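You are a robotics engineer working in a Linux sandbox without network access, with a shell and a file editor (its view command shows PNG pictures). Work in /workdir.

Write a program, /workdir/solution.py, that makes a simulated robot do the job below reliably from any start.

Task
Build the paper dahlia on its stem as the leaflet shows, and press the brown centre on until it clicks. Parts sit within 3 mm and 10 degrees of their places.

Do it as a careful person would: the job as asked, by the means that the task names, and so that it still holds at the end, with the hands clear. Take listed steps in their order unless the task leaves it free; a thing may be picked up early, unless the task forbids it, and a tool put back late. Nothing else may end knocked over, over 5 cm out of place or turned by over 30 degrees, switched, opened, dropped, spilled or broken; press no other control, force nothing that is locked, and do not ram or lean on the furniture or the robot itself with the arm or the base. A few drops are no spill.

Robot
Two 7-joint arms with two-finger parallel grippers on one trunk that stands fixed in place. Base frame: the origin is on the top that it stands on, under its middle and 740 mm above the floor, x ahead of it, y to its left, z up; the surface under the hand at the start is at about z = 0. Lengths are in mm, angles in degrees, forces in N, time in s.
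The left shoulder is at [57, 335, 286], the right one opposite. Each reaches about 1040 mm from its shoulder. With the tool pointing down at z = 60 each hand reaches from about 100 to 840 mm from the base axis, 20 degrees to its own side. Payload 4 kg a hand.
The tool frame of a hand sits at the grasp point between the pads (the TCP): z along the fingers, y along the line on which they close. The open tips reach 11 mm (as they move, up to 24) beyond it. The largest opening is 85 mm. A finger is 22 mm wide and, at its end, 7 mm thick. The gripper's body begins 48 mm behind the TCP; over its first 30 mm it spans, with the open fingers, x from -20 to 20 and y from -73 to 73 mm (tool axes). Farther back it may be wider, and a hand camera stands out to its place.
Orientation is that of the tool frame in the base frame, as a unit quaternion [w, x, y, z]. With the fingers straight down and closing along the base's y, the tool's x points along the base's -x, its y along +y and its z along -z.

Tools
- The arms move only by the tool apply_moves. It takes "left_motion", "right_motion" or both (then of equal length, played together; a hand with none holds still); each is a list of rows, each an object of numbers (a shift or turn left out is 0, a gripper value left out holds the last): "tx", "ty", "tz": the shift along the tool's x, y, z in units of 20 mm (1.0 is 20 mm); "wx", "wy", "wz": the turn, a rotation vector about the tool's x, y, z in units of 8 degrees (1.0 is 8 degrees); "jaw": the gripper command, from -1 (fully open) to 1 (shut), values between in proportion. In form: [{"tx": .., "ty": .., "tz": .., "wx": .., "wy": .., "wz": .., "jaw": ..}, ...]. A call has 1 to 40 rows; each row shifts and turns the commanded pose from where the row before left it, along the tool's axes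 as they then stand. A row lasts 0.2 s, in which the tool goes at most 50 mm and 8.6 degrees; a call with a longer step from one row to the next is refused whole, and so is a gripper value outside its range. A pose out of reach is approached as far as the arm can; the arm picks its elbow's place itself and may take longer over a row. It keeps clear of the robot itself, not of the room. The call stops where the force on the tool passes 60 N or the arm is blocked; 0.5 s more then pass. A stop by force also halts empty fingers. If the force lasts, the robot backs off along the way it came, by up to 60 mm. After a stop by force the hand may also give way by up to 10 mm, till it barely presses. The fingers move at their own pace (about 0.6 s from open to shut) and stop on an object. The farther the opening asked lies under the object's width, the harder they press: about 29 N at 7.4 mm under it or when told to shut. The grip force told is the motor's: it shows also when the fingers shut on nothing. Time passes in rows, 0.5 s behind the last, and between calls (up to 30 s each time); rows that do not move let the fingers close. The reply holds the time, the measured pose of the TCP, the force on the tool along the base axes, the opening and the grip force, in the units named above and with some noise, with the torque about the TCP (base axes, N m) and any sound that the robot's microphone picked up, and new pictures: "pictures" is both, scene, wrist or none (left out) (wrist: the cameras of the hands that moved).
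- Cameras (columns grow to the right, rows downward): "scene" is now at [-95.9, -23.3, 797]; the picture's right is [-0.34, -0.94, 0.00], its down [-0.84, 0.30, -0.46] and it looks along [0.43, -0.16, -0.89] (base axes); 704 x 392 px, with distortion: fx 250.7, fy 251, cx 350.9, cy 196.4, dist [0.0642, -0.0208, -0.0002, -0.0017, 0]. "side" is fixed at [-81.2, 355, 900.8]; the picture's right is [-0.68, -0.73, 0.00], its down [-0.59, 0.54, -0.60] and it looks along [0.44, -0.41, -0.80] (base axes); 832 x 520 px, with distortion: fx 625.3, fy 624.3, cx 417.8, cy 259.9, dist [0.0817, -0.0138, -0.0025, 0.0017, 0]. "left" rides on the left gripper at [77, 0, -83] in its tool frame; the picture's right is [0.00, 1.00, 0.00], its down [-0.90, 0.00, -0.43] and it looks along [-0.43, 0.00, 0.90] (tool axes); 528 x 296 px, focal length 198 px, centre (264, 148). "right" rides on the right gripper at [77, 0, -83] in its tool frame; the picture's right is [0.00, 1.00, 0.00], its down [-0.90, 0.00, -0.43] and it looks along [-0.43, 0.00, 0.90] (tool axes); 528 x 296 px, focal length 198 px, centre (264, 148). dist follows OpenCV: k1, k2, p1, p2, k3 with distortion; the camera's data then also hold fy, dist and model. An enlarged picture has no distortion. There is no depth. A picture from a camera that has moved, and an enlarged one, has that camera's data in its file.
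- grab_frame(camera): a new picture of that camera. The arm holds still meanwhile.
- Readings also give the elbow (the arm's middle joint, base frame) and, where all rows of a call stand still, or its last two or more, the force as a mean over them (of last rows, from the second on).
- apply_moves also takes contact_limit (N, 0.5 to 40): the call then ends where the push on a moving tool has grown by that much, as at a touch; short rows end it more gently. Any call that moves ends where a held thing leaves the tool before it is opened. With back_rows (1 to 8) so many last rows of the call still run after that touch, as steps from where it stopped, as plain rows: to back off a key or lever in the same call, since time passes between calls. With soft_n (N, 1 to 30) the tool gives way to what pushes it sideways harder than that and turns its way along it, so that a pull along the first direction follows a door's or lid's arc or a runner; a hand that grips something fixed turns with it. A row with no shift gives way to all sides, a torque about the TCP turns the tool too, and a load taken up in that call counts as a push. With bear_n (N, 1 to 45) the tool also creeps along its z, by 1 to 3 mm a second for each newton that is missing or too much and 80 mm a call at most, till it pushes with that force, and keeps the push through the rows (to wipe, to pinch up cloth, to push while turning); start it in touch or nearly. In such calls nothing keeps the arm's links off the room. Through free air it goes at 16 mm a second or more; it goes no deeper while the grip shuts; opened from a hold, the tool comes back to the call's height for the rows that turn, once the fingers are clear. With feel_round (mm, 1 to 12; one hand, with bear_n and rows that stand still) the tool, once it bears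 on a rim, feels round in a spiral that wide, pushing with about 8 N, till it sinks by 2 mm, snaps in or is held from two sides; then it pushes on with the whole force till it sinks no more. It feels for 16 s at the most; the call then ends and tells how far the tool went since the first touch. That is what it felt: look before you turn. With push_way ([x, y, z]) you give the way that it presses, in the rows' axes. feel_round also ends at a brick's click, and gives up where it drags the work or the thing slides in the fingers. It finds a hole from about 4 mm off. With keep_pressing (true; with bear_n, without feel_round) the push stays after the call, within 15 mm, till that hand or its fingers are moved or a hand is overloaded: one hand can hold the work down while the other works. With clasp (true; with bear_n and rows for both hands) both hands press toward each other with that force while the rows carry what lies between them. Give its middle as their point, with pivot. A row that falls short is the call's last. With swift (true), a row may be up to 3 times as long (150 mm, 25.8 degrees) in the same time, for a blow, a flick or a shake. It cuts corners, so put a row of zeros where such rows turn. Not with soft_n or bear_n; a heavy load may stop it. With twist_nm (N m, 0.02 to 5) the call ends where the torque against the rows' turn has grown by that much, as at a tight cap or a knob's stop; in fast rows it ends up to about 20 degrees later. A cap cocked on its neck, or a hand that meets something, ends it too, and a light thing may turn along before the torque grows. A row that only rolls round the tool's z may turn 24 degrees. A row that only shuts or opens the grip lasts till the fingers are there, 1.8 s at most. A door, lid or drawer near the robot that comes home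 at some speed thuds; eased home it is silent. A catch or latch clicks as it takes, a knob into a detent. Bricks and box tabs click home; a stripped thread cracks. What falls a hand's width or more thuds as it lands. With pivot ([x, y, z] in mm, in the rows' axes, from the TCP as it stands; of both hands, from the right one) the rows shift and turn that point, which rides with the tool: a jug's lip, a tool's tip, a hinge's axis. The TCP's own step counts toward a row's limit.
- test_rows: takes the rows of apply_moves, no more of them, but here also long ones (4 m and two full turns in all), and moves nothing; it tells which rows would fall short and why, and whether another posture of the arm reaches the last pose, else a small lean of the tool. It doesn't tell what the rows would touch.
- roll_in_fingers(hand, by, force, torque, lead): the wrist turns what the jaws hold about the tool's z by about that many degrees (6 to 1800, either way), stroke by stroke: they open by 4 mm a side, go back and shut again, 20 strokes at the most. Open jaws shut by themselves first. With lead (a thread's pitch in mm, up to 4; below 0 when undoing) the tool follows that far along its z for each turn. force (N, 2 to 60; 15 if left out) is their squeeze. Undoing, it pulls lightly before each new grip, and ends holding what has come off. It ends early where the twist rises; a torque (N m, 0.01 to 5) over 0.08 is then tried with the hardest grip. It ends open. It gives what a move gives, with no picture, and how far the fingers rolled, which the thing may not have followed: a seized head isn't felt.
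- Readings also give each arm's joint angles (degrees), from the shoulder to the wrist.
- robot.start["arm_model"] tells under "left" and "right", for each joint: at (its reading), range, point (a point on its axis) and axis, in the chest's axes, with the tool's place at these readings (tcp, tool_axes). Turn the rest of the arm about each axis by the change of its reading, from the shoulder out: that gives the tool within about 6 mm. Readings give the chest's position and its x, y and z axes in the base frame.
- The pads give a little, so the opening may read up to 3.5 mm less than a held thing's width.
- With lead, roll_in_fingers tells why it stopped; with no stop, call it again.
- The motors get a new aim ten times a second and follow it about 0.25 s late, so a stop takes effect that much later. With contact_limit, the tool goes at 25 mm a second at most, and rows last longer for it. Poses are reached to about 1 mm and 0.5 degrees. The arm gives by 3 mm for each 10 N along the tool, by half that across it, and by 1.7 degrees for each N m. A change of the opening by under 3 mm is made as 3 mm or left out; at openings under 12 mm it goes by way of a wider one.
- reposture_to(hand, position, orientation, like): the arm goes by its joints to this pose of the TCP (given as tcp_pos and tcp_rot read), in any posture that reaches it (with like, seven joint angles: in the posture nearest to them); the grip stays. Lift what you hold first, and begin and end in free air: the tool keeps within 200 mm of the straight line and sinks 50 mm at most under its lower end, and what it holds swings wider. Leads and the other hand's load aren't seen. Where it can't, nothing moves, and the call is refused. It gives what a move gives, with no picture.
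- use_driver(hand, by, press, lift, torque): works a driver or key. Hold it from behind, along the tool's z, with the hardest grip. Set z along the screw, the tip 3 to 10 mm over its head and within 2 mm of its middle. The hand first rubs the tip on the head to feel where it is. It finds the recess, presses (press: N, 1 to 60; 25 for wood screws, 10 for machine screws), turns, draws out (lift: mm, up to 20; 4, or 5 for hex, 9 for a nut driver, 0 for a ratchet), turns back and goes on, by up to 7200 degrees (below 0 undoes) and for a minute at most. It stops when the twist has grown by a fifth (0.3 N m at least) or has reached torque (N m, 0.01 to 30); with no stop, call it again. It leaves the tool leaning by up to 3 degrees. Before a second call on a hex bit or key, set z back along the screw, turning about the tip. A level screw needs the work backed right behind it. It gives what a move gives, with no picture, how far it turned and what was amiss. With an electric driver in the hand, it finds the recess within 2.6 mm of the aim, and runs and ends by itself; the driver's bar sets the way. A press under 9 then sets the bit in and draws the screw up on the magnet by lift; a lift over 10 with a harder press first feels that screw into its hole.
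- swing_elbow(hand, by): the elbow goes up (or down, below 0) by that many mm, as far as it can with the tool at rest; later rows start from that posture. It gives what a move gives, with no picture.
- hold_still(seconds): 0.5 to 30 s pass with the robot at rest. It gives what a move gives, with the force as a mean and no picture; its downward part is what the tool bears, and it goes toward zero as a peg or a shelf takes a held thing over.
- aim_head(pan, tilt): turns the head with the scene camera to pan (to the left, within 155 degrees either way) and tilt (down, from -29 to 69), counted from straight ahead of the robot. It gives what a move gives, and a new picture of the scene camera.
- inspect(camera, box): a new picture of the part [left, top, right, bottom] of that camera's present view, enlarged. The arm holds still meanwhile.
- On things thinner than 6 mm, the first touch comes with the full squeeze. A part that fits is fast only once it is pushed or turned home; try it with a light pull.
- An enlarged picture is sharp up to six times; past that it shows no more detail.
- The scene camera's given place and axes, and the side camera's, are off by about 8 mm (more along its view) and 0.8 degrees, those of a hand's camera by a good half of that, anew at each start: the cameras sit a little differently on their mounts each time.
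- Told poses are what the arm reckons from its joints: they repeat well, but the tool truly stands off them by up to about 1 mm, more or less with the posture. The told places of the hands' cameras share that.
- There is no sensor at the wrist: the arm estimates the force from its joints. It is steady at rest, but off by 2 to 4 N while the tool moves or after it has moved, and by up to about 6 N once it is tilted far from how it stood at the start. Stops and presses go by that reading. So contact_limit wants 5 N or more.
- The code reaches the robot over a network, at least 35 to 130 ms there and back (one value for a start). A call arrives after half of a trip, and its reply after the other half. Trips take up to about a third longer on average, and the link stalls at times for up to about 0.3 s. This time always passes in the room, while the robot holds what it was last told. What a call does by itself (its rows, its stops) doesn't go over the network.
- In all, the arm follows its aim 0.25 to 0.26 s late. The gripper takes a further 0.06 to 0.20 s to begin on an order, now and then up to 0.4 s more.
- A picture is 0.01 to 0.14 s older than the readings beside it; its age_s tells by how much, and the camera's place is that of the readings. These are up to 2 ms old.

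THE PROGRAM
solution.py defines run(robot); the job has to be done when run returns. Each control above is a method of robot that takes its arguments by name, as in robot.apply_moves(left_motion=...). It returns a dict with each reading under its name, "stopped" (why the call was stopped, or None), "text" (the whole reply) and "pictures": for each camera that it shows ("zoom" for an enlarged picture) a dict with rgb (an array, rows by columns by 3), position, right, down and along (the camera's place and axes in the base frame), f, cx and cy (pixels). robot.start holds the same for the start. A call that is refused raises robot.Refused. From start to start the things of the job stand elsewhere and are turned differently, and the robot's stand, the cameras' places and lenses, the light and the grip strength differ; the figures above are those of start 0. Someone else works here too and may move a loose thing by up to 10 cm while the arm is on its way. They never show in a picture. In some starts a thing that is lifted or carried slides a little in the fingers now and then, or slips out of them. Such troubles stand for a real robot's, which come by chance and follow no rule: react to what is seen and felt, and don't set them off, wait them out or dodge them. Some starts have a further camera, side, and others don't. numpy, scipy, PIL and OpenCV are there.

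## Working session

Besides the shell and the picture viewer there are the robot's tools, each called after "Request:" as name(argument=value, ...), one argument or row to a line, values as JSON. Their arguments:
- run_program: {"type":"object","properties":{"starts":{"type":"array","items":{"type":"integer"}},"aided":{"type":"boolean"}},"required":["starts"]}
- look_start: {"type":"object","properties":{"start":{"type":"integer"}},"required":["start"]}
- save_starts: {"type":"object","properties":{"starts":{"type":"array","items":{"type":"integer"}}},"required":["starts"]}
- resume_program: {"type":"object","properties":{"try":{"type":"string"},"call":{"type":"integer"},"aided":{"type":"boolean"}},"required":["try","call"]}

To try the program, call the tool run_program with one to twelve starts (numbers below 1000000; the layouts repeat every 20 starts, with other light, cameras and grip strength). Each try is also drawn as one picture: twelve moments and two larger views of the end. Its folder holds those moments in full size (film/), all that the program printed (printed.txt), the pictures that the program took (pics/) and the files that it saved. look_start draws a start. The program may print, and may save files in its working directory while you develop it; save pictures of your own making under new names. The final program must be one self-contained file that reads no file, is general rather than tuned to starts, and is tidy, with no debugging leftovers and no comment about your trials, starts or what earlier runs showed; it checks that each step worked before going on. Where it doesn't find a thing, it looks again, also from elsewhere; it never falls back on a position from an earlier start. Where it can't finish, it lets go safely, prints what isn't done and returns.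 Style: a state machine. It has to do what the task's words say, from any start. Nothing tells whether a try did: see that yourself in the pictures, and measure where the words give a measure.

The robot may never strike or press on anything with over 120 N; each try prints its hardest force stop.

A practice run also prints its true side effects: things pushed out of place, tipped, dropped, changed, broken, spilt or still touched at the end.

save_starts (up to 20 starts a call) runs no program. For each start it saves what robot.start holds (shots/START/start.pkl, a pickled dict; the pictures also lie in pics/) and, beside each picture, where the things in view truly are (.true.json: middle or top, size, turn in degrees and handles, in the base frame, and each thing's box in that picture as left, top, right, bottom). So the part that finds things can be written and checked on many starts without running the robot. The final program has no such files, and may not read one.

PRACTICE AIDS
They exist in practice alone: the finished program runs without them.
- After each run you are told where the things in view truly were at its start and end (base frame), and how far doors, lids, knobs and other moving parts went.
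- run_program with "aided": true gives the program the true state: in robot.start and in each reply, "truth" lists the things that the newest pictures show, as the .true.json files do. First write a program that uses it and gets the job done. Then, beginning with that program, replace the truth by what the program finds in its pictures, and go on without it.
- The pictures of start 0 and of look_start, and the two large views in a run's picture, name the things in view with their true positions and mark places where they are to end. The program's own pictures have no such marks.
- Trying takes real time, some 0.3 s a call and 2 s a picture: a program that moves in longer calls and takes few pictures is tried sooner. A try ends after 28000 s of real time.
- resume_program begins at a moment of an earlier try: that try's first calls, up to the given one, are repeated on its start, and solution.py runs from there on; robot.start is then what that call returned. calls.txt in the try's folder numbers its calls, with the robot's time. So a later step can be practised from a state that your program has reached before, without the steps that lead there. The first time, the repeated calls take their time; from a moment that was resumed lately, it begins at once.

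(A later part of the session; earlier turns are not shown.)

Request:
run_program(
  starts=[26,31,37,38],
  aided=true,
)

```text
start 26: the program ran to its end; ended at 581 s after 443 calls; force stops 0; side effects: none; picture: runs/012_start26/film.png
truly, at the start (base frame, mm): calyx middle [265.0, -187.0, 14.0], turned -172.0 degrees; largest petal ring middle [415.0, 152.0, 16.0], turned -90.0 degrees; large petal ring middle [455.0, -208.0, 20.0], turned -91.0 degrees; medium petal ring middle [246.0, 319.0, 24.0], turned -18.0 degrees; small petal ring middle [233.0, 115.0, 25.0], turned -34.0 degrees; stamen ring middle [240.0, -317.0, 21.0], turned -132.0 degrees; flower centre middle [477.0, 304.0, 23.0], turned -37.0 degrees; dahlia leaflet middle [641.0, -57.0, 133.0], turned -89.0 degrees; dahlia stem stand middle [315.0, -25.0, 86.0], turned -90.0 degrees; dahlia project board middle [360.0, -25.0, 5.0], turned -90.0 degrees
truly, at the end (base frame, mm): calyx middle [315.0, -24.0, 99.0], turned -89.0 degrees; largest petal ring middle [313.0, -26.0, 110.0], turned -141.0 degrees; large petal ring middle [317.0, -23.0, 125.0], turned 14.0 degrees; medium petal ring middle [315.0, -24.0, 139.0], turned 30.0 degrees; small petal ring middle [315.0, -24.0, 150.0], turned -32.0 degrees; stamen ring middle [315.0, -25.0, 156.0], turned -166.0 degrees; flower centre middle [315.0, -25.0, 168.0], turned -136.0 degrees
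144.0, 168.0]
[find] brown centre #382 t=505.0 left
[examine] brown centre #385 t=510.5 left
   choose left at[480.5 307.5 230. ] lean[0. 0.] yaw 146.3 wind 150 slack 230  0.0s
   d045 1.00 at[475.8 306.2   5.4] lean[-0.5 -0.1] yaw 9.0   TRUE c[477.0, 304.0, 23.0] yaw -37.0 tilt 0 z[9.0, 36.0]
[grasp] brown centre #392 t=518.5 left
   choose left at[475.7 306.5  43.3] lean[-0.5 -0.1] yaw 144.0 wind 148 slack 172 skew 0 0.0s
   d046 0.96 at[475.6 305.8   7.7] lean[-0.3 -0.4] yaw 8.2   TRUE c[477.0, 304.0, 23.0] yaw -37.0 tilt 0 z[9.0, 36.0]
   feel [  0.3  -0.2 -36.6] left 0.4 [475.8 306.   53.9]
   feel [ 0.1 -0.  -8. ] left -0.3 [475.6 306.   45.5]
[lift] brown centre #404 t=534.5 left
   d047 0.98 at[475.6 308.2 192.2] lean[ 0.3 -0.6] yaw 7.9 | rel at[  0.6  -0.9 -37.2] lean[-0.4 -0.3] yaw -136.2 w 24.1  TRUE c[477.0, 306.0, 207.0] yaw -38.0 tilt 1 z[194.0, 221.0]
[align] brown centre #408 t=538.8 left
   d048 0.93 at[313.5 -21.3 174.2] lean[-0.1  0.5] yaw -89.8 | rel at[  0.8   0.8 -37.3] lean[-0.3  0.2] yaw -135.5 w 24.1  TRUE c[313.0, -24.0, 189.0] yaw -136.0 tilt 1 z[175.0, 203.0]
   d049 0.94 at[314.6 -22.4 174.3] lean[ 0.2 -0.5] yaw -89.1 | rel at[  0.9   1.1 -37.1] lean[-0.5 -0.5] yaw -134.7 w 24.1  TRUE c[314.0, -25.0, 189.0] yaw -136.0 tilt 1 z[175.0, 203.0]
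[thread] brown centre #417 t=548.0 left
   feel [ -0.   -0.  -16.3] left -0.6 [314.8 -23.7 194.5]
[seat] brown centre #418 t=550.6 left
   d050 0.93 at[314.6 -22.3 157.5] lean[ 0.1 -0.3] yaw -90.1 | rel at[  0.9   1.1 -37.2] lean[-0.4 -0.2] yaw -135.6 w 24.1  TRUE c[314.0, -25.0, 172.0] yaw -136.0 tilt 1 z[158.0, 186.0]
   feel [-0. -0. -4.] left 1.2 [315.1 -24.1 191.9]
[verify] brown centre #423 t=555.6 left
   d051 0.99 at[314.5 -22.5 154.9] lean[-0.2  0.3] yaw -90.2   TRUE c[315.0, -25.0, 170.0] yaw -136.0 tilt 0 z[156.0, 183.0]
[press] brown centre #427 t=558.8 left
     #434 t=567.9 apply_moves stopped=stopped in row 6 (left hand): touch heard=None [315.3, -22.1, 206.3] [1.6, 0.5, 1.7] w 0.0 []
     #436 t=570.3 apply_moves stopped=stopped in row 5 (left hand): touch heard=None [314.9, -22.6, 206.3] [0.7, 0.4, 2.4] w 0.0 []
   feel [ -0.  -0. -11.] left 4.8 [314.9 -22.6 206.3]
     #437 t=572.0 apply_moves stopped= heard=snap [315.5, -23.6, 204.7] [-0.7, 3.8, 25.7] w 0.0 []
[verify] brown centre #438 t=573.6 left
   d052 0.99 at[314.6 -22.2 153.7] lean[-0.2  0.3] yaw -89.9   TRUE c[315.0, -25.0, 168.0] yaw -136.0 tilt 0 z[155.0, 182.0]
The dahlia is built and its centre has clicked on.

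start 31: the program ran to its end; ended at 1027 s after 715 calls; force stops 0; side effects: none; picture: runs/012_start31/film.png
truly, at the start (base frame, mm): calyx middle [246.0, -233.0, 14.0], turned -11.0 degrees; largest petal ring middle [427.0, 112.0, 16.0], turned -173.0 degrees; large petal ring middle [452.0, -247.0, 20.0], turned 180.0 degrees; medium petal ring middle [235.0, 305.0, 21.0], turned 179.0 degrees; small petal ring middle [203.0, 88.0, 23.0], turned -163.0 degrees; stamen ring middle [229.0, -368.0, 21.0], turned -89.0 degrees; flower centre middle [373.0, 248.0, 23.0], turned 175.0 degrees; dahlia leaflet middle [638.0, -65.0, 133.0], turned -92.0 degrees; dahlia stem stand middle [315.0, -75.0, 86.0], turned -90.0 degrees; dahlia project board middle [360.0, -75.0, 5.0], turned -90.0 degrees
truly, at the end (base frame, mm): calyx middle [315.0, -75.0, 99.0], turned -30.0 degrees; largest petal ring middle [314.0, -72.0, 110.0], turned 116.0 degrees; large petal ring middle [316.0, -77.0, 125.0], turned -92.0 degrees; medium petal ring middle [316.0, -75.0, 139.0], turned 140.0 degrees; small petal ring middle [315.0, -75.0, 150.0], turned -173.0 degrees; stamen ring middle [315.0, -74.0, 156.0], turned -125.0 degrees; flower centre middle [315.0, -75.0, 168.0], turned 83.0 degrees
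.0, 168.0]
[find] brown centre #643 t=937.1 right
[examine] brown centre #646 t=942.5 right
   choose left at[378.4 253.5 230. ] lean[0. 0.] yaw 135.8 wind 150 slack 165  0.0s
   d069 1.00 at[373.4 246.6   7.3] lean[-0.3 -0.2] yaw 1.1   TRUE c[373.0, 248.0, 23.0] yaw 175.0 tilt 0 z[9.0, 36.0]
[grasp] brown centre #654 t=952.0 left
   choose left at[373.3 246.8  45.1] lean[-0.3 -0.2] yaw 136.1 wind 151 slack 82 skew 0 0.0s
   d070 0.96 at[373.1 247.1   7.5] lean[-0.4 -0.4] yaw 2.0   TRUE c[373.0, 248.0, 23.0] yaw 175.0 tilt 0 z[9.0, 36.0]
   feel [ -0.1  -0.8 -37.1] left -0.5 [372.1 247.1  52.8]
   feel [ 0.1 -0.1 -8. ] left -0.2 [372.9 247.1  45.4]
[lift] brown centre #671 t=973.1 left
   d071 0.98 at[371.8 246.7 193.7] lean[ 0.6 -1.3] yaw 1.4 | rel at[  0.9   0.6 -36.5] lean[-1.4 -0.4] yaw -134.3 w 24.0  TRUE c[372.0, 247.0, 209.0] yaw 176.0 tilt 1 z[195.0, 223.0]
[align] brown centre #675 t=977.6 left
   d072 0.96 at[314.4 -78.5 174.3] lean[ 0.  -0.2] yaw -92.9 | rel at[ -0.4  -0.5 -36.4] lean[-1.3 -0.3] yaw -134.4 w 24.0  TRUE c[314.0, -77.0, 189.0] yaw 82.0 tilt 1 z[175.0, 203.0]
   d073 0.97 at[314.3 -77.4 173.8] lean[ 0.1 -0.2] yaw -92.9 | rel at[ -0.3  -0.8 -36.6] lean[-1.3 -0.5] yaw -134.4 w 24.0  TRUE c[314.0, -76.0, 189.0] yaw 82.0 tilt 1 z[175.0, 202.0]
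[thread] brown centre #688 t=990.7 left
   feel [ -0.   -0.  -15.8] left -0.6 [315.5 -75.7 194. ]
[seat] brown centre #689 t=993.4 left
   d074 0.97 at[314.6 -76.4 157.6] lean[ 0.1 -0.3] yaw -92.9 | rel at[ -0.7  -0.8 -36.5] lean[-1.3 -0.5] yaw -134.4 w 24.0  TRUE c[314.0, -75.0, 172.0] yaw 82.0 tilt 1 z[159.0, 186.0]
   feel [-0.  -0.  -4.1] left 1.1 [315.6 -76.1 191.1]
[verify] brown centre #694 t=998.9 left
   d075 0.99 at[315.3 -76.3 154.8] lean[-0.3  0.2] yaw -93.2   TRUE c[316.0, -74.0, 170.0] yaw 83.0 tilt 0 z[156.0, 183.0]
[press] brown centre #698 t=1002.3 left
     #706 t=1012.8 apply_moves stopped=stopped in row 6 (left hand): touch heard=None [315.5, -76.0, 207.3] [-0.6, -0.4, 0.1] w 0.0 []
     #708 t=1015.3 apply_moves stopped=stopped in row 5 (left hand): touch heard=None [315.6, -76.0, 207.3] [0.2, -0.1, 1.3] w 0.0 []
   feel [ -0.  -0. -11.] left 5.3 [315.6 -76.  207.3]
     #709 t=1017.1 apply_moves stopped= heard=snap [315.5, -76.4, 205.7] [-3.0, 5.1, 26.6] w 0.0 []
[verify] brown centre #710 t=1018.8 left
   d076 0.99 at[315.3 -76.5 153.3] lean[-0.3  0.2] yaw -93.9   TRUE c[315.0, -75.0, 168.0] yaw 83.0 tilt 0 z[155.0, 182.0]
The dahlia is built and its centre has clicked on.

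start 37: the program ran to its end; ended at 715 s after 550 calls; force stops 0; side effects: none; picture: runs/012_start37/film.png
truly, at the start (base frame, mm): calyx middle [205.0, -184.0, 13.0], turned -17.0 degrees; largest petal ring middle [415.0, 152.0, 16.0], turned -90.0 degrees; large petal ring middle [422.0, -237.0, 20.0], turned -90.0 degrees; medium petal ring middle [259.0, 338.0, 24.0], turned -61.0 degrees; small petal ring middle [226.0, 161.0, 25.0], turned -142.0 degrees; stamen ring middle [201.0, -318.0, 18.0], turned -105.0 degrees; flower centre middle [457.0, 299.0, 23.0], turned -78.0 degrees; dahlia leaflet middle [629.0, 11.0, 133.0], turned -90.0 degrees; dahlia stem stand middle [315.0, -25.0, 86.0], turned -90.0 degrees; dahlia project board middle [360.0, -25.0, 5.0], turned -90.0 degrees
truly, at the end (base frame, mm): calyx middle [315.0, -25.0, 99.0], turned -31.0 degrees; largest petal ring middle [312.0, -27.0, 110.0], turned -143.0 degrees; large petal ring middle [318.0, -24.0, 125.0], turned 12.0 degrees; medium petal ring middle [315.0, -25.0, 139.0], turned -31.0 degrees; small petal ring middle [315.0, -25.0, 150.0], turned -92.0 degrees; stamen ring middle [315.0, -25.0, 156.0], turned -166.0 degrees; flower centre middle [315.0, -25.0, 168.0], turned -177.0 degrees
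 z[144.0, 168.0]
[find] brown centre #484 t=636.1 left
[examine] brown centre #487 t=641.5 left
   choose left at[468.8 305.  230. ] lean[0. 0.] yaw 145.8 wind 150 slack 232  0.0s
   d054 0.98 at[455.4 297.4   7.8] lean[-0.3 -0. ] yaw 6.0   TRUE c[457.0, 299.0, 23.0] yaw -78.0 tilt 0 z[9.0, 36.0]
[grasp] brown centre #494 t=649.5 left
   choose left at[455.4 297.5  45.6] lean[-0.3 -0. ] yaw 141.0 wind 146 slack 154 skew 0 0.0s
   d055 0.99 at[455.3 297.2   7.9] lean[-0.3 -0.3] yaw 6.3   TRUE c[457.0, 299.0, 23.0] yaw -78.0 tilt 0 z[9.0, 36.0]
   feel [ -0.6  -0.5 -37.4] left -1.3 [455.1 297.5  52.4]
   feel [ 0. -0. -8.] left -0.1 [455.3 297.9  45.5]
[lift] brown centre #509 t=667.8 left
   d056 0.96 at[453.8 296.4 192.6] lean[-0.1 -0.3] yaw 6.7 | rel at[ -0.1   1.3 -36.9] lean[-0.3  0.2] yaw -134.8 w 24.1  TRUE c[456.0, 298.0, 207.0] yaw -78.0 tilt 0 z[193.0, 220.0]
[align] brown centre #513 t=672.0 left
   d057 0.95 at[313.9 -28.1 174. ] lean[0.3 0. ] yaw -88.5 | rel at[ -1.3  -0.7 -36.8] lean[-0.2  0.3] yaw -134.6 w 23.8  TRUE c[315.0, -28.0, 188.0] yaw -176.0 tilt 1 z[175.0, 202.0]
   d058 0.97 at[313.8 -25.6 173.9] lean[0.3 0. ] yaw -88.4 | rel at[ -1.1  -0.8 -36.9] lean[-0.2  0.3] yaw -133.9 w 23.8  TRUE c[314.0, -25.0, 188.0] yaw -177.0 tilt 1 z[175.0, 202.0]
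[thread] brown centre #528 t=685.4 left
   feel [ -0.   -0.  -15.9] left -0.3 [314.2 -24.2 194.6]
[seat] brown centre #529 t=687.8 left
   d059 0.97 at[313.8 -25.4 157.8] lean[0.2 0.1] yaw -87.8 | rel at[ -1.5  -0.7 -37.1] lean[-0.2  0.4] yaw -133.3 w 23.8  TRUE c[315.0, -25.0, 172.0] yaw -177.0 tilt 1 z[159.0, 186.0]
   feel [-0.  -0.  -4.3] left 1.4 [314.5 -24.7 192. ]
[verify] brown centre #534 t=692.8 left
   d060 0.99 at[313.5 -26.  155.2] lean[-0.2  0.2] yaw -88.1   TRUE c[315.0, -25.0, 170.0] yaw -177.0 tilt 0 z[156.0, 183.0]
[press] brown centre #538 t=696.2 left
     #541 t=702.4 apply_moves stopped=stopped in row 6 (left hand): touch heard=None [314.2, -26.2, 206.9] [0.6, -0.1, 1.6] w 0.0 []
     #543 t=704.4 apply_moves stopped=stopped in row 4 (left hand): touch heard=None [314.2, -26.2, 206.9] [0.8, -0.1, 1.8] w 0.0 []
   feel [ -0.  -0. -11.] left 5.6 [314.2 -26.2 206.9]
     #544 t=706.2 apply_moves stopped= heard=snap [314.2, -26.2, 205.3] [-1.2, 3.6, 24.9] w 0.0 []
[verify] brown centre #545 t=707.7 left
   d061 0.98 at[313.8 -25.8 153.8] lean[-0.2  0.2] yaw -87.6   TRUE c[315.0, -25.0, 168.0] yaw -177.0 tilt 0 z[155.0, 182.0]
The dahlia is built and its centre has clicked on.

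start 38: the program ran to its end; ended at 1194 s after 802 calls; force stops 0; side effects: none; picture: runs/012_start38/film.png
truly, at the start (base frame, mm): calyx middle [191.0, -152.0, 14.0], turned 28.0 degrees; largest petal ring middle [365.0, 202.0, 16.0], turned -90.0 degrees; large petal ring middle [390.0, -156.0, 20.0], turned 108.0 degrees; medium petal ring middle [232.0, 393.0, 24.0], turned 71.0 degrees; small petal ring middle [204.0, 197.0, 25.0], turned -170.0 degrees; stamen ring middle [165.0, -283.0, 21.0], turned 33.0 degrees; flower centre middle [137.0, 83.0, 12.0], turned 72.0 degrees; dahlia leaflet middle [594.0, 50.0, 133.0], turned -91.0 degrees; dahlia project board middle [310.0, 25.0, 5.0], turned -90.0 degrees; dahlia stem stand middle [265.0, 25.0, 86.0], turned -90.0 degrees
truly, at the end (base frame, mm): calyx middle [265.0, 26.0, 99.0], turned -30.0 degrees; largest petal ring middle [262.0, 26.0, 110.0], turned 167.0 degrees; large petal ring middle [263.0, 24.0, 125.0], turned -143.0 degrees; medium petal ring middle [265.0, 25.0, 139.0], turned -91.0 degrees; small petal ring middle [265.0, 26.0, 150.0], turned -151.0 degrees; stamen ring middle [265.0, 25.0, 156.0], turned -90.0 degrees; flower centre middle [260.0, 226.0, 23.0], turned -150.0 degrees
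choose right at[209.8 231.7  39.2] lean[0.6 0.1] yaw -80.0 wind 155 slack 137  0.2s
   feel [  0.2  -0.5 -46.6] left 1.1 [209.7 232.1  39.3]
[find] brown centre #731 t=1067.7 right
[examine] brown centre #734 t=1074.3 right
   choose right at[216.2 230.6 230. ] lean[0. 0.] yaw -75.7 wind 150 slack 84  0.0s
   d079 0.94 at[214.7 212.7  20.4] lean[-87.7 -16.1] yaw -176.4   TRUE c[211.0, 227.0, 21.0] yaw 10.0 tilt 90 z[5.0, 37.0]
[grasp] brown centre #742 t=1087.3 right
   choose right at[210.4 236.7  37.9] lean[-13.9  -2.6] yaw -79.6 wind 157 slack 61 skew 75 0.0s
   d080 0.99 at[214.7 212.8  21.4] lean[-88.6 -16.2] yaw -176.3   TRUE c[211.0, 227.0, 21.0] yaw 10.0 tilt 90 z[5.0, 37.0]
   feel [  1.3  -9.6 -35.7] left 1.0 [209.7 240.1  47.1]
   feel [ 0.4 -2.  -7.7] left -0.2 [210.4 237.3  38. ]
[lift] brown centre #759 t=1109.3 right
   d081 0.99 at[215.3 212.2 213.2] lean[-88.7 -16.4] yaw -176.6 | rel at[ 20.5   0.2 -21.8] lean[  0.4 -75.4] yaw -97.1 w 23.6  TRUE c[212.0, 227.0, 213.0] yaw 10.0 tilt 90 z[197.0, 229.0]
[set_down] brown centre #763 t=1113.7 right
   choose right at[218.1 233.1  36.7] lean[-9.4 11.2] yaw -140.0 wind 210 slack 66  0.2s
   feel [ -0.6   0.  -46.7] left 0.9 [218.  233.6  36.6]
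[find] brown centre #768 t=1126.2 right
[examine] brown centre #771 t=1132.5 right
   choose right at[212.2 231.1 230. ] lean[0. 0.] yaw -75.3 wind 150 slack 85  0.0s
   d082 0.92 at[199.8 216.1  20.1] lean[-58.7  68.8] yaw 123.0   TRUE c[209.0, 226.0, 21.0] yaw -50.0 tilt 90 z[5.0, 37.0]
[grasp] brown centre #779 t=1143.5 right
   choose left at[224.7 237.3  32.4] lean[-29.5  34.6] yaw -139.5 wind 213 slack 88 skew 45 0.0s
   d083 0.98 at[197.3 217.1  21.8] lean[-58.5  68.6] yaw 122.7   TRUE c[209.0, 226.0, 21.0] yaw -50.0 tilt 90 z[5.0, 37.0]
   feel [-20.1 -16.9 -26.1] left 1.3 [227.2 242.2  41. ]
   feel [-4.3 -3.7 -5.6] left -0.5 [221.5 238.1  34.6]
[lift] brown centre #791 t=1169.6 left
   d084 0.99 at[195.2 218.1 216.7] lean[-58.6  66.8] yaw 123.6 | rel at[ 14.5  -0.4 -32.6] lean[  1.3 -43.9] yaw -97.0 w 23.6  TRUE c[207.0, 228.0, 216.0] yaw -46.0 tilt 89 z[200.0, 233.0]
[set_down] brown centre #795 t=1174.0 left
   choose left at[266.3 237.2  42.2] lean[-37.5  22.8] yaw 57.0 wind 42 slack 81  0.1s
     #798 t=1186.6 apply_moves stopped=stopped in row 24 (left hand): touch heard=None [266.2, 237.3, 41.5] [0.0, 0.4, 2.3] w 23.6 []
   feel [  0.    1.  -46.3] left 0.3 [266.2 237.3  41.5]
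[recover] brown centre #800 t=1189.4 left
Not done: brown centre
```

```bash
cd /workdir && ls && wc -l src/* && cat src/a_geometry.py
```

```text
a.txt
b.txt
build.sh
cal.py
chk.py
col.py
ctrl_calyx.npy
ctrl_large.npy
ctrl_largest.npy
ctrl_medium.npy
ctrl_small.npy
ctrl_stamen.npy
hub.py
lib0.py
lib1.py
main.py
mkset.py
mont.py
pics
runs
set1.pkl
shape.py
shape2.py
shape3.py
shape4.py
shape_calyx.npy
shape_large.npy
shape_largest.npy
shape_medium.npy
shape_small.npy
shape_stamen.npy
shots
solution.py
src
src_v1
start0
t_cap.py
t_dim.py
t_edge.py
t_exam.py
t_loc.py
t_room.py
tab.py
vis.py
  219 src/a_geometry.py
  309 src/b_vision.py
  133 src/c_room.py
  160 src/d_arm.py
   71 src/dev.py
  478 src/e_job.py
 1370 total
"""Builds the paper dahlia on its stem and presses the brown centre on.

The head camera finds the things on the table. The hand cameras, calibrated on the stem, measure
each part where it lies, in the fingers and on the stem, by matching a model of its shape.
Lengths are in mm, angles in degrees, forces in N.
"""
import heapq
from dataclasses import dataclass
from enum import Enum, auto
from itertools import product

import cv2
import numpy as np
from scipy.optimize import least_squares

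# ---------------------------------------------------------------------------------------------
# Geometry
# ---------------------------------------------------------------------------------------------

UP = np.array([0.0, 0.0, 1.0])
FINGERS_DOWN = np.diag([-1.0, 1.0, -1.0])


def norm(vectors):
    return np.linalg.norm(vectors, axis=-1)


def unit(vectors):
    return vectors / np.maximum(norm(vectors), 1e-9)[..., None]


def wrap(angle, period=360.0):
    return (angle + period / 2) % period - period / 2


def bearing(vector):
    return np.degrees(np.arctan2(vector[1], vector[0]))


def turn(x, y, z):
    """The rotation matrix of a rotation vector."""
    return cv2.Rodrigues(np.radians([x, y, z]))[0]


def turn_vector(matrix):
    return np.degrees(cv2.Rodrigues(matrix)[0].ravel())


def lean_to(axis):
    """The rotation vector that takes the vertical to this axis by the shortest way."""
    hinge = np.array([1e-7 - axis[1], axis[0], 0])
    return unit(hinge) * np.degrees(np.arctan2(norm(hinge), axis[2]))


def circle(radius, height, count):
    angles = np.arange(count) * 2 * np.pi / count
    return np.stack([radius * np.cos(angles), radius * np.sin(angles), np.full(count, height)], 1)


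def solid(profile, count=32):
    """Points on a body of revolution, given as (radius, height) pairs."""
    return np.vstack([circle(radius, height, count) for radius, height in profile])


class Pose:
    """A place and three axes. Calling it maps points from its own frame to the outer one."""

    def __init__(self, at=(0, 0, 0), axes=np.eye(3)):
        self.at, self.axes = np.array(at, float), axes

    def __call__(self, points):
        return np.asarray(points) @ self.axes.T + self.at

    def __matmul__(self, other):
        return Pose(self(other.at), self.axes @ other.axes)

    def inverse(self):
        return Pose(-self.at @ self.axes, self.axes.T)

    def shifted(self, shift):
        return Pose(self.at + shift, self.axes)

    def raised_to(self, height):
        return Pose([*self.at[:2], height], self.axes)

    def spun(self, angle):
        return Pose(self.at, self.axes @ turn(0, 0, angle))

    def turned(self, vector, pivot):
        """Turned by a rotation vector about a point, both in the outer frame."""
        return Pose(pivot, turn(*vector)) @ self.shifted(-pivot)

    def nudged(self, step):
        """Shifted by the first three numbers and turned by the last three, in the outer axes."""
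        return Pose(self.at + step[:3], turn(*step[3:]) @ self.axes)

    @property
    def axis(self):
        return self.axes[:, 2]

    @property
    def tilt(self):
        return norm(lean_to(self.axis))

    @property
    def yaw(self):
        return bearing((turn(*-lean_to(self.axis)) @ self.axes)[:, 0])


# ---------------------------------------------------------------------------------------------
# The kit
# ---------------------------------------------------------------------------------------------

MAT_TOP = 9.0
STAND_FOOT = ((52, 0), (52, 28))
COLLAR_RADIUS, COLLAR_TOP = 12.0, 85.0
PIN_TOP = 155.0
PIN = ((3, COLLAR_TOP), (3, PIN_TOP - 3), (1.5, PIN_TOP))
LEAVES = np.array(list(product((-69, 69), (-20, 20), (42, 72)))) @ turn(0, 0, 22).T
HUB_HEIGHT, HOLE_RADIUS = 10.0, 3.2
HUB = ((10, 0), (10, HUB_HEIGHT))
CAP = ((11.9, 0.4), (11.9, 20.8), (9, 25.5))
LEAFLET_HEIGHT, LEAFLET_SLOPE = 265.0, 0.52


def petal_ring(fold, length, slopes, half_widths, cup, short=None):
    """The four-cornered faces of a ring of petals, with a long petal along x.

    slopes and half_widths run from a petal's root to its tip, and cup says how far its edges curl
    up. With short (share of the length, rise at the root, extra slope), a shorter petal stands
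    between each two long ones.
    """
    steps = length * np.array([0.2, 0.2, 0.15, 0.15, 0.15, 0.15])
    width = np.array(half_widths)
    curl = cup * width ** 2 / width.max()
    kinds = []
    for share, rise, steeper in [(1, 0, 0)] + ([short] if short else []):
        slope = np.radians(np.add(slopes, steeper))
        out = 8.5 + np.append(0, np.cumsum(share * steps * np.cos(slope)))
        up = 1.5 + rise + np.append(0, np.cumsum(share * steps * np.sin(slope)))
        bend = np.interp(np.arange(7), np.arange(6) + 0.5, slope)
        edge = np.stack([out - curl * np.sin(bend), width, up + curl * np.cos(bend)], 1)
        kinds.append(np.stack([edge, np.stack([out, 0 * out, up], 1), edge * [1, -1, 1]], 1))
    petals = kinds * fold
    mesh = np.array([petal @ turn(0, 0, 360 * k / len(petals)).T for k, petal in enumerate(petals)])
    corners = [mesh[:, :-1, :-1], mesh[:, 1:, :-1], mesh[:, 1:, 1:], mesh[:, :-1, 1:]]
    return np.stack(corners, 3).reshape(-1, 4, 3)


@dataclass
class Colour:
    hue: tuple
    saturation: tuple


@dataclass
class Grip:
    """How a part is held: the pads close on its axis at the height pinch and reach bite beyond."""
    width: float
    pinch: float
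    bite: float
    opened: float
    shut: float


@dataclass(eq=False)
class Part:
    """A part's frame has its origin under the middle of its core and its z along the hole."""
    name: str
    colour: Colour
    fold: int
    faces: np.ndarray
    core: tuple
    grip: Grip

    def __post_init__(self):
        self.points = np.vstack([self.faces.reshape(-1, 3), solid(self.core)])
        self.radius = norm(self.points[:, :2]).max()
        self.height = self.points[:, 2].max()
        self.middle = UP * self.height / 2
        self.period = 360 / self.fold
        self.is_ring = len(self.faces) > 0


def hub_grip(bite):
    return Grip(width=20, pinch=8, bite=bite, opened=25, shut=10)


LEAF_GREEN = Colour((68, 128), (0.42, 1))
MAT_GREEN = Colour((135, 185), (0.18, 0.8))

CALYX = Part('calyx', LEAF_GREEN, 6,
             petal_ring(6, 46.4, (10, 5, 3, 2, 5, 2), (2.1, 3.5, 4.9, 7.3, 10.5, 7.2, 1.7), 0.09),
             HUB, hub_grip(4))
LARGEST = Part('largest petal ring', Colour((312, 344), (0.6, 1)), 7,
               petal_ring(7, 73.8, (1, 5, 9, 12, 13, 9), (3.7, 5.9, 8.4, 13.1, 13.4, 7.8, 0.5),
                          0.13, (0.92, 0.7, 0.8)),
               HUB, hub_grip(4))
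LARGE = Part('large petal ring', Colour((345, 366), (0.72, 1)), 7,
             petal_ring(7, 62.5, (-2, 8, 19, 28, 33, 27), (3.5, 5.3, 8.4, 13.7, 13.9, 8.4, 2.3),
                        0.1, (0.924, 0.5, 1.8)),
             HUB, hub_grip(3.7))
MEDIUM = Part('medium petal ring', Colour((5, 30), (0.55, 1)), 6,
              petal_ring(6, 57.3, (2, 15, 31, 46, 52, 44), (2.6, 5.1, 8.2, 12.2, 11.5, 6.3, 1),
                         0.14, (0.933, 0.6, 2.6)),
              HUB, hub_grip(3.3))
SMALL = Part('small petal ring', Colour((335, 378), (0.17, 0.68)), 6,
             petal_ring(6, 49.5, (0, 9, 40, 60, 72, 69), (2.7, 3.5, 5.7, 8.9, 9.6, 6.6, 2),
                        0.38, (0.96, -0.1, 3.9)),
             HUB, hub_grip(3))
STAMENS = Part('stamen ring', Colour((30, 62), (0.5, 1)), 10,
               petal_ring(10, 29.1, (-4, 38, 59, 70, 80, 83), (2.4, 1.5, 2.3, 2.9, 2.9, 2.3, 1.4),
                          0.39, (0.951, 0.6, 3.8)),
               HUB, Grip(width=48, pinch=20, bite=8, opened=60, shut=45))
CENTRE = Part('brown centre', Colour((2, 36), (0.5, 1)), 360, np.zeros((0, 4, 3)),
              CAP, Grip(width=24, pinch=20, bite=6, opened=36, shut=15))

LEAFLET_ORDER = (CALYX, LARGEST, LARGE, MEDIUM, SMALL, STAMENS, CENTRE)
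```

```bash
cd /workdir && cat src/b_vision.py
```

```text
# ---------------------------------------------------------------------------------------------
# Seeing
# ---------------------------------------------------------------------------------------------

def sample(image, pixels):
    spots = pixels.reshape(len(pixels), -1, 2).astype(np.float32)
    values = cv2.remap(image, spots, None, cv2.INTER_LINEAR, borderMode=cv2.BORDER_REPLICATE)
    return values.reshape(pixels.shape[:-1] + image.shape[2:])


def coloured(hsv, colour):
    """Where a picture has this colour, leaving out the faint tint that it casts into shadows."""
    hue, saturation, value = np.moveaxis(hsv, -1, 0)
    mask = (hue - colour.hue[0]) % 360 < colour.hue[1] - colour.hue[0]
    mask &= (saturation > colour.saturation[0]) & (saturation <= colour.saturation[1])
    chroma = saturation * value
    mask &= chroma > 0.025
    return mask & (chroma > 0.14 * np.percentile(chroma[mask], 75)) if mask.any() else mask


class View:
    """A picture with its camera. mount corrects the told camera pose; hidden bodies are ignored."""

    def __init__(self, picture, mount=np.zeros(6), hidden=()):
        self.image = cv2.GaussianBlur(np.asarray(picture['rgb'], np.float32), (0, 0), 0.8)
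        self.hsv = cv2.cvtColor(self.image / 255, cv2.COLOR_RGB2HSV)
        self.size = np.array(self.image.shape[1::-1])
        self.focal = np.array([picture['f'], picture.get('fy', picture['f'])], float)
        self.middle = np.array([picture['cx'], picture['cy']]) - 0.5
        axes = np.stack([picture['right'], picture['down'], picture['along']], 1)
        self.told = Pose(picture['position'], axes)
        self.remount(mount)
        self.usable = 1 - self.draw(hulls=hidden)

    def remount(self, mount):
        self.camera = self.told @ Pose(mount[:3], turn(*mount[3:]))

    def project(self, points):
        seen = (points - self.camera.at) @ self.camera.axes
        return self.middle + self.focal * seen[..., :2] / np.maximum(seen[..., 2:], 1)

    def ray(self, pixel):
        return self.camera.axes @ unit(np.append((pixel - self.middle) / self.focal, 1))

    def scale(self, point):
        """Pixels for each mm at this point."""
        return self.focal[0] / max((point - self.camera.at) @ self.camera.axis, 1)

    def shows(self, pixels):
        inside = ((pixels > 2) & (pixels < self.size - 3)).all(-1)
        return inside & (sample(self.usable, pixels) > 0.5)

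    def draw(self, faces=(), hulls=(), shrink=1):
        """The mask that these faces and convex bodies cover."""
        def corners(points):
            pixels = (self.project(points) + 0.5) / shrink - 0.5
            return np.round(16 * np.clip(pixels, -3e4, 3e4)).astype(np.int32)

        mask = np.zeros(self.size[::-1] // shrink, np.uint8)
        for face in corners(faces) if len(faces) else ():
            cv2.fillConvexPoly(mask, face, 1, shift=4)
        for body in hulls:
            cv2.fillConvexPoly(mask, cv2.convexHull(corners(body)), 1, shift=4)
        return mask.astype(np.float32)

    def contrast(self, pixels, normals, offsets):
        """The colour step across an edge and the brightness, at each offset along its normal."""
        across = normals[:, None, None]
        along = across[..., ::-1] * [-1, 1] * np.arange(-3, 4, 1.5)[:, None]
        spots = pixels[:, None, None] + offsets[:, None, None] * across + along
        ahead = sample(self.image, spots + 0.75 * across).mean(2)
        behind = sample(self.image, spots - 0.75 * across).mean(2)
        return norm(ahead - behind), norm(ahead + behind) / 2

    def find_edges(self, pixels, normals, reach):
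        """For each pixel: how far along its normal the likeliest edge lies, and how sure it is."""
        offsets = np.arange(-np.ceil(reach) - 1, np.ceil(reach) + 1.1, 0.5)
        step, brightness = self.contrast(pixels, normals, offsets)
        peaks = (step[:, 1:-1] >= step[:, :-2]) & (step[:, 1:-1] > step[:, 2:])
        strength = np.pad(peaks, ((0, 0), (1, 1))) * step / (brightness + 40)
        best = (np.sqrt(strength) * np.exp(-0.5 * (offsets / reach) ** 2)).argmax(1)
        each = np.arange(len(best))
        before, at, after = (step[each, best + k] for k in (-1, 0, 1))
        between = 0.25 * (before - after) / np.minimum(before - 2 * at + after, -1e-9)
        sureness = np.clip((strength[each, best] - 0.008) / 0.04, 0, 1) * self.shows(pixels)
        return offsets[best] + np.clip(between, -0.5, 0.5), sureness


class Silhouettes:
    """Compares a part's model with the patches of its colour in some views."""

    def __init__(self, part, views, shrink=1):
        def shrunk(view, mask):
            size = tuple(int(side) for side in view.size // shrink)
            return cv2.resize(mask.astype(np.float32), size, interpolation=cv2.INTER_AREA)

        self.part, self.views, self.shrink = part, views, shrink
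        self.core = solid(part.core)
        self.masks = [shrunk(view, coloured(view.hsv, part.colour)) for view in views]
        self.usable = [shrunk(view, view.usable) for view in views]

    def drawn(self, pose):
        faces, core = pose(self.part.faces), pose(self.core)
        return [view.draw(faces, [core], self.shrink) for view in self.views]

    def misfit(self, pose, blur):
        """The difference between model and pictures, blurred by that many pixels."""
        skip = max(1, int(blur))
        return np.concatenate([
            cv2.GaussianBlur((drawn - mask) * usable, (0, 0), blur)[::skip, ::skip].ravel()
            for drawn, mask, usable in zip(self.drawn(pose), self.masks, self.usable)])

    def fit(self, pose, blurs, give):
        """Gauss-Newton steps on the pose; give is how far each coordinate is likely to be off."""
        pixel = self.shrink / np.mean([view.scale(pose.at) for view in self.views])
        centred, back = pose @ Pose(self.part.middle), Pose(-self.part.middle)
        total = np.zeros(6)
        for blur in blurs:
            def misfit(step):
                return self.misfit(centred.nudged(total + step) @ back, blur)

            probe = 0.5 * blur * pixel * np.repeat([1, np.degrees(1 / self.part.radius)], 3)
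            error = misfit(np.zeros(6))
            slopes = np.stack([(misfit(step) - misfit(-step)) / 2 for step in np.diag(probe)], 1)
            weighted = slopes.T / (1 + (error / 0.5) ** 2)
            pull = 0.5 * (probe / give) ** 2
            total -= probe * np.linalg.solve(weighted @ slopes + np.diag(pull + 1e-3),
                                             weighted @ error + pull * total / probe)
        return centred.nudged(total) @ back

    def cost(self, pose):
        return np.sum(self.misfit(pose, 1) ** 2)

    def best_spin(self, pose):
        count = 12 if self.part.is_ring else 1
        return min((pose.spun(self.part.period * k / count) for k in range(count)), key=self.cost)

    def overlap(self, pose):
        """Intersection over union in the worst view, not counting colour far from the model."""
        shares = []
        for view, drawn, mask, usable in zip(self.views, self.drawn(pose), self.masks, self.usable):
            margin = int(12 * view.scale(pose.at) / self.shrink) | 1
            near = cv2.dilate(drawn, np.ones((margin, margin))) * usable
            shares.append((drawn * mask * near).sum() / ((np.maximum(drawn, mask) * near).sum() + 1))
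        return min(shares)


def rim_edge(view, pose, radius, height, count):
    """Model points on a circle, with the edge's normals in the picture."""
    points = circle(radius, height, count)
    pixels = view.project(pose(points))
    return points, unit(np.roll(pixels, -1, 0) - np.roll(pixels, 1, 0))[:, ::-1] * [1, -1]


def hull_edge(view, pose, profile, count):
    """Model points on the outline of a body of revolution, with its normals in the picture."""
    points = solid(profile, 96)
    pixels = view.project(pose(points))
    order = cv2.convexHull(pixels.astype(np.float32), returnPoints=False)[:, 0]
    order = np.append(order, order[0])
    sides = np.diff(pixels[order], axis=0)
    run = np.append(0, np.cumsum(norm(sides)))
    at = (np.arange(count) + 0.5) * run[-1] / count
    spread = np.stack([np.interp(at, run, points[order, k]) for k in range(3)], 1)
    return spread, unit(sides[np.searchsorted(run, at) - 1])[:, ::-1] * [1, -1]


def joined(*edges):
    return tuple(np.vstack(column) for column in zip(*edges))


def stand_edges(view, pose):
    return joined(hull_edge(view, pose, PIN, 90), hull_edge(view, pose, STAND_FOOT, 70),
                  rim_edge(view, pose, COLLAR_RADIUS, COLLAR_TOP, 40))


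def petal_edge(view, pose, part):
    """Model points on the outline of the petals, with its normals in the picture."""
    roots, tips = (part.faces[:, ends].reshape(-1, 3) for ends in ([0, 3], [1, 2]))
    points = np.vstack([roots + share * (tips - roots) for share in (0.25, 0.75)])
    normals = unit(view.project(pose(tips)) - view.project(pose(roots)))[:, ::-1] * [1, -1]
    normals, pixels = np.vstack([normals, normals]), view.project(pose(points))
    covered = view.draw(pose(part.faces), [pose(solid(part.core))])
    free = sample(covered, pixels + 2.5 * normals) + sample(covered, pixels - 2.5 * normals)
    outline = np.abs(free - 1) < 0.3
    return points[outline], normals[outline]


def part_edges(part):
    """A function that gives the part's outline and the rims on the side that the camera sees."""
    def edges(view, pose):
        from_above = pose.inverse()(view.camera.at)[2] > part.middle[2]
        radius, height = part.core[-1 if from_above else 0]
        outline = petal_edge(view, pose, part) if part.is_ring else hull_edge(view, pose, CAP, 100)
        hole = [rim_edge(view, pose, HOLE_RADIUS, height, 20)] if part.is_ring or not from_above else []
        return joined(outline, rim_edge(view, pose, radius, height, 40), *hole)
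    return edges


def fit_edges(views, edges, place, give, reaches):
    """Fits the numbers from which place(numbers, view) makes a pose to the edges in the views.

    Returns them with the share of the model's edge that was found where it belongs.
    """
    def offsets(numbers):
        return np.concatenate([
            ((view.project(place(numbers, view)(points)) * normals).sum(1) - seen) / spread
            for view, (points, normals, seen, spread) in zip(views, matches)])

    def residuals(numbers):
        error = offsets(numbers)
        worth = weights * min(1, 50 * len(views) / len(weights))
        return np.append(np.sign(error) * np.sqrt(worth * np.log1p(error ** 2)), numbers / give)

    numbers = np.zeros(len(give))
    for reach in reaches:
        matches, weights, shown = [], [], 0
        for view in views:
            pose = place(numbers, view)
            points, normals = edges(view, pose)
            pixels = view.project(pose(points))
            span = max(reach * view.scale(pose(points.mean(0))), 1.5)
            offset, sureness = view.find_edges(pixels, normals, span)
            matches.append((points, normals, (pixels * normals).sum(1) + offset, max(0.3 * span, 0.5)))
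            weights = np.append(weights, sureness)
            shown += view.shows(pixels).sum()
        numbers = least_squares(residuals, numbers, x_scale=give, max_nfev=8).x
    return numbers, ((np.abs(offsets(numbers)) < 2) & (weights > 0.3)).sum() / max(shown, 1)


def fit_pose(views, edges, pose, give, reaches):
    step, share = fit_edges(views, edges, lambda step, _: pose.nudged(step), np.array(give), reaches)
    return pose.nudged(step), share


def scan_edges(view, edges, pose, span, pitch):
    """The level shift of the pose, within span, at which the model's edges have most contrast."""
    points, normals = edges(view, pose)
    line = np.arange(-span, span + 0.01, pitch)
    shifts = np.array(list(product(line, line, [0])))
    pixels = view.project(pose(points) + shifts[:, None])
    gap = max(1, 0.7 * pitch * view.scale(pose.at))
    image = cv2.GaussianBlur(view.image, (0, 0), gap)
    ahead, behind = sample(image, pixels + gap * normals), sample(image, pixels - gap * normals)
    step = norm(ahead - behind) / (norm(ahead + behind) / 2 + 40)
    return pose.shifted(shifts[(np.minimum(step, 0.25) * view.shows(pixels)).sum(1).argmax()])


def calibrate(views, rough):
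    """Finds a hand camera's mount and the stand's place that agree with all its views of it."""
    marks = np.vstack([circle(10, COLLAR_TOP, 4), circle(50, 28, 4), [UP * PIN_TOP] * 4])
    seen = []
    for view in views:
        near = scan_edges(view, stand_edges, rough, 20, 1.5)
        pose, _ = fit_pose([view], stand_edges, near, (5, 5, 4, 0.6, 0.6, 0.1), (3, 2, 1, 0.5))
        seen.append(view.project(pose(marks)))

    def place(numbers, view):
        view.remount(numbers[:6])
        return rough.shifted([*numbers[6:], 0])

    def mark_errors(numbers):
        poses = [place(numbers, view) for view in views]
        return np.ravel([view.project(pose(marks)) for view, pose in zip(views, poses)]) - np.ravel(seen)

    first = least_squares(mark_errors, np.zeros(8), loss='soft_l1').x
    rest, share = fit_edges(views, stand_edges, lambda rest, view: place(first + rest, view),
                            np.array([5, 5, 5, 0.5, 0.5, 0.5, 5, 5]), (1.5, 1, 0.5, 0.3))
    return (first + rest)[:6], place(first + rest, views[0]), share


def match(part, views, guesses, give=(3, 3, 3, 4, 4, 4)):
    """The pose, from any of the guesses, whose edges fit best, and the share of them that does."""
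    edges = part_edges(part)
    fits = [fit_pose(views, edges, guess, give, (3, 2, 1.5, 1, 0.6)) for guess in guesses]
    pose, _ = max(fits, key=lambda fit: fit[1] + 0.02 * fit[0].axis[2])
    return fit_pose(views, edges, pose, give, (1, 0.6))


def locate(part, views, near):
    """The pose of a part that lies somehow near this point, and how well its model fits."""
    rough, fine = Silhouettes(part, views, 4), Silhouettes(part, views, 2)
    lines, sums = np.eye(3) * 1e-3, near * 1e-3
    for view in views:
        mask = coloured(view.hsv, part.colour).astype(np.uint8)
        size = int(4 * view.scale(near)) | 1
        _, _, stats, middles = cv2.connectedComponentsWithStats(
            cv2.morphologyEx(mask, cv2.MORPH_CLOSE, np.ones((size, size))))
        if len(middles) < 2:
            return Pose(near), 0
        appeal = stats[1:, cv2.CC_STAT_AREA] / (100 + norm(middles[1:] - view.project(near)))
        ray = view.ray(middles[1 + appeal.argmax()])
        across = np.eye(3) - np.outer(ray, ray)
        lines, sums = lines + across, sums + across @ view.camera.at
    middle = np.linalg.solve(lines, sums)

    if part.is_ring:
        leans = [(0, 0), (180, 0), *product([30], range(0, 360, 60)), *product([140], range(0, 360, 90))]
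    else:
        leans = [(0, 0), (180, 0), *product([90], range(0, 360, 45))]
    give = np.array([20, 20, 20, 30, 30, 30])
    poses = [Pose(middle, turn(0, 0, way) @ turn(lean, 0, 0)) @ Pose(-part.middle) for lean, way in leans]
    poses = [rough.best_spin(rough.fit(pose, (5, 4, 3, 3), give)) for pose in poses]
    poses = [fine.best_spin(rough.fit(pose, (2, 1.5, 1), give)) for pose in sorted(poses, key=rough.cost)[:5]]
    poses = sorted((fine.fit(pose, (2, 1.5, 1), give) for pose in poses), key=fine.cost)[:3]
    poses.append(poses[0] @ Pose(2 * part.middle, turn(180, 0, 0)))
    pose, share = match(part, views, poses + [pose.spun(part.period / 2) for pose in poses])
    return pose, share * (fine.overlap(pose) > 0.5)
```

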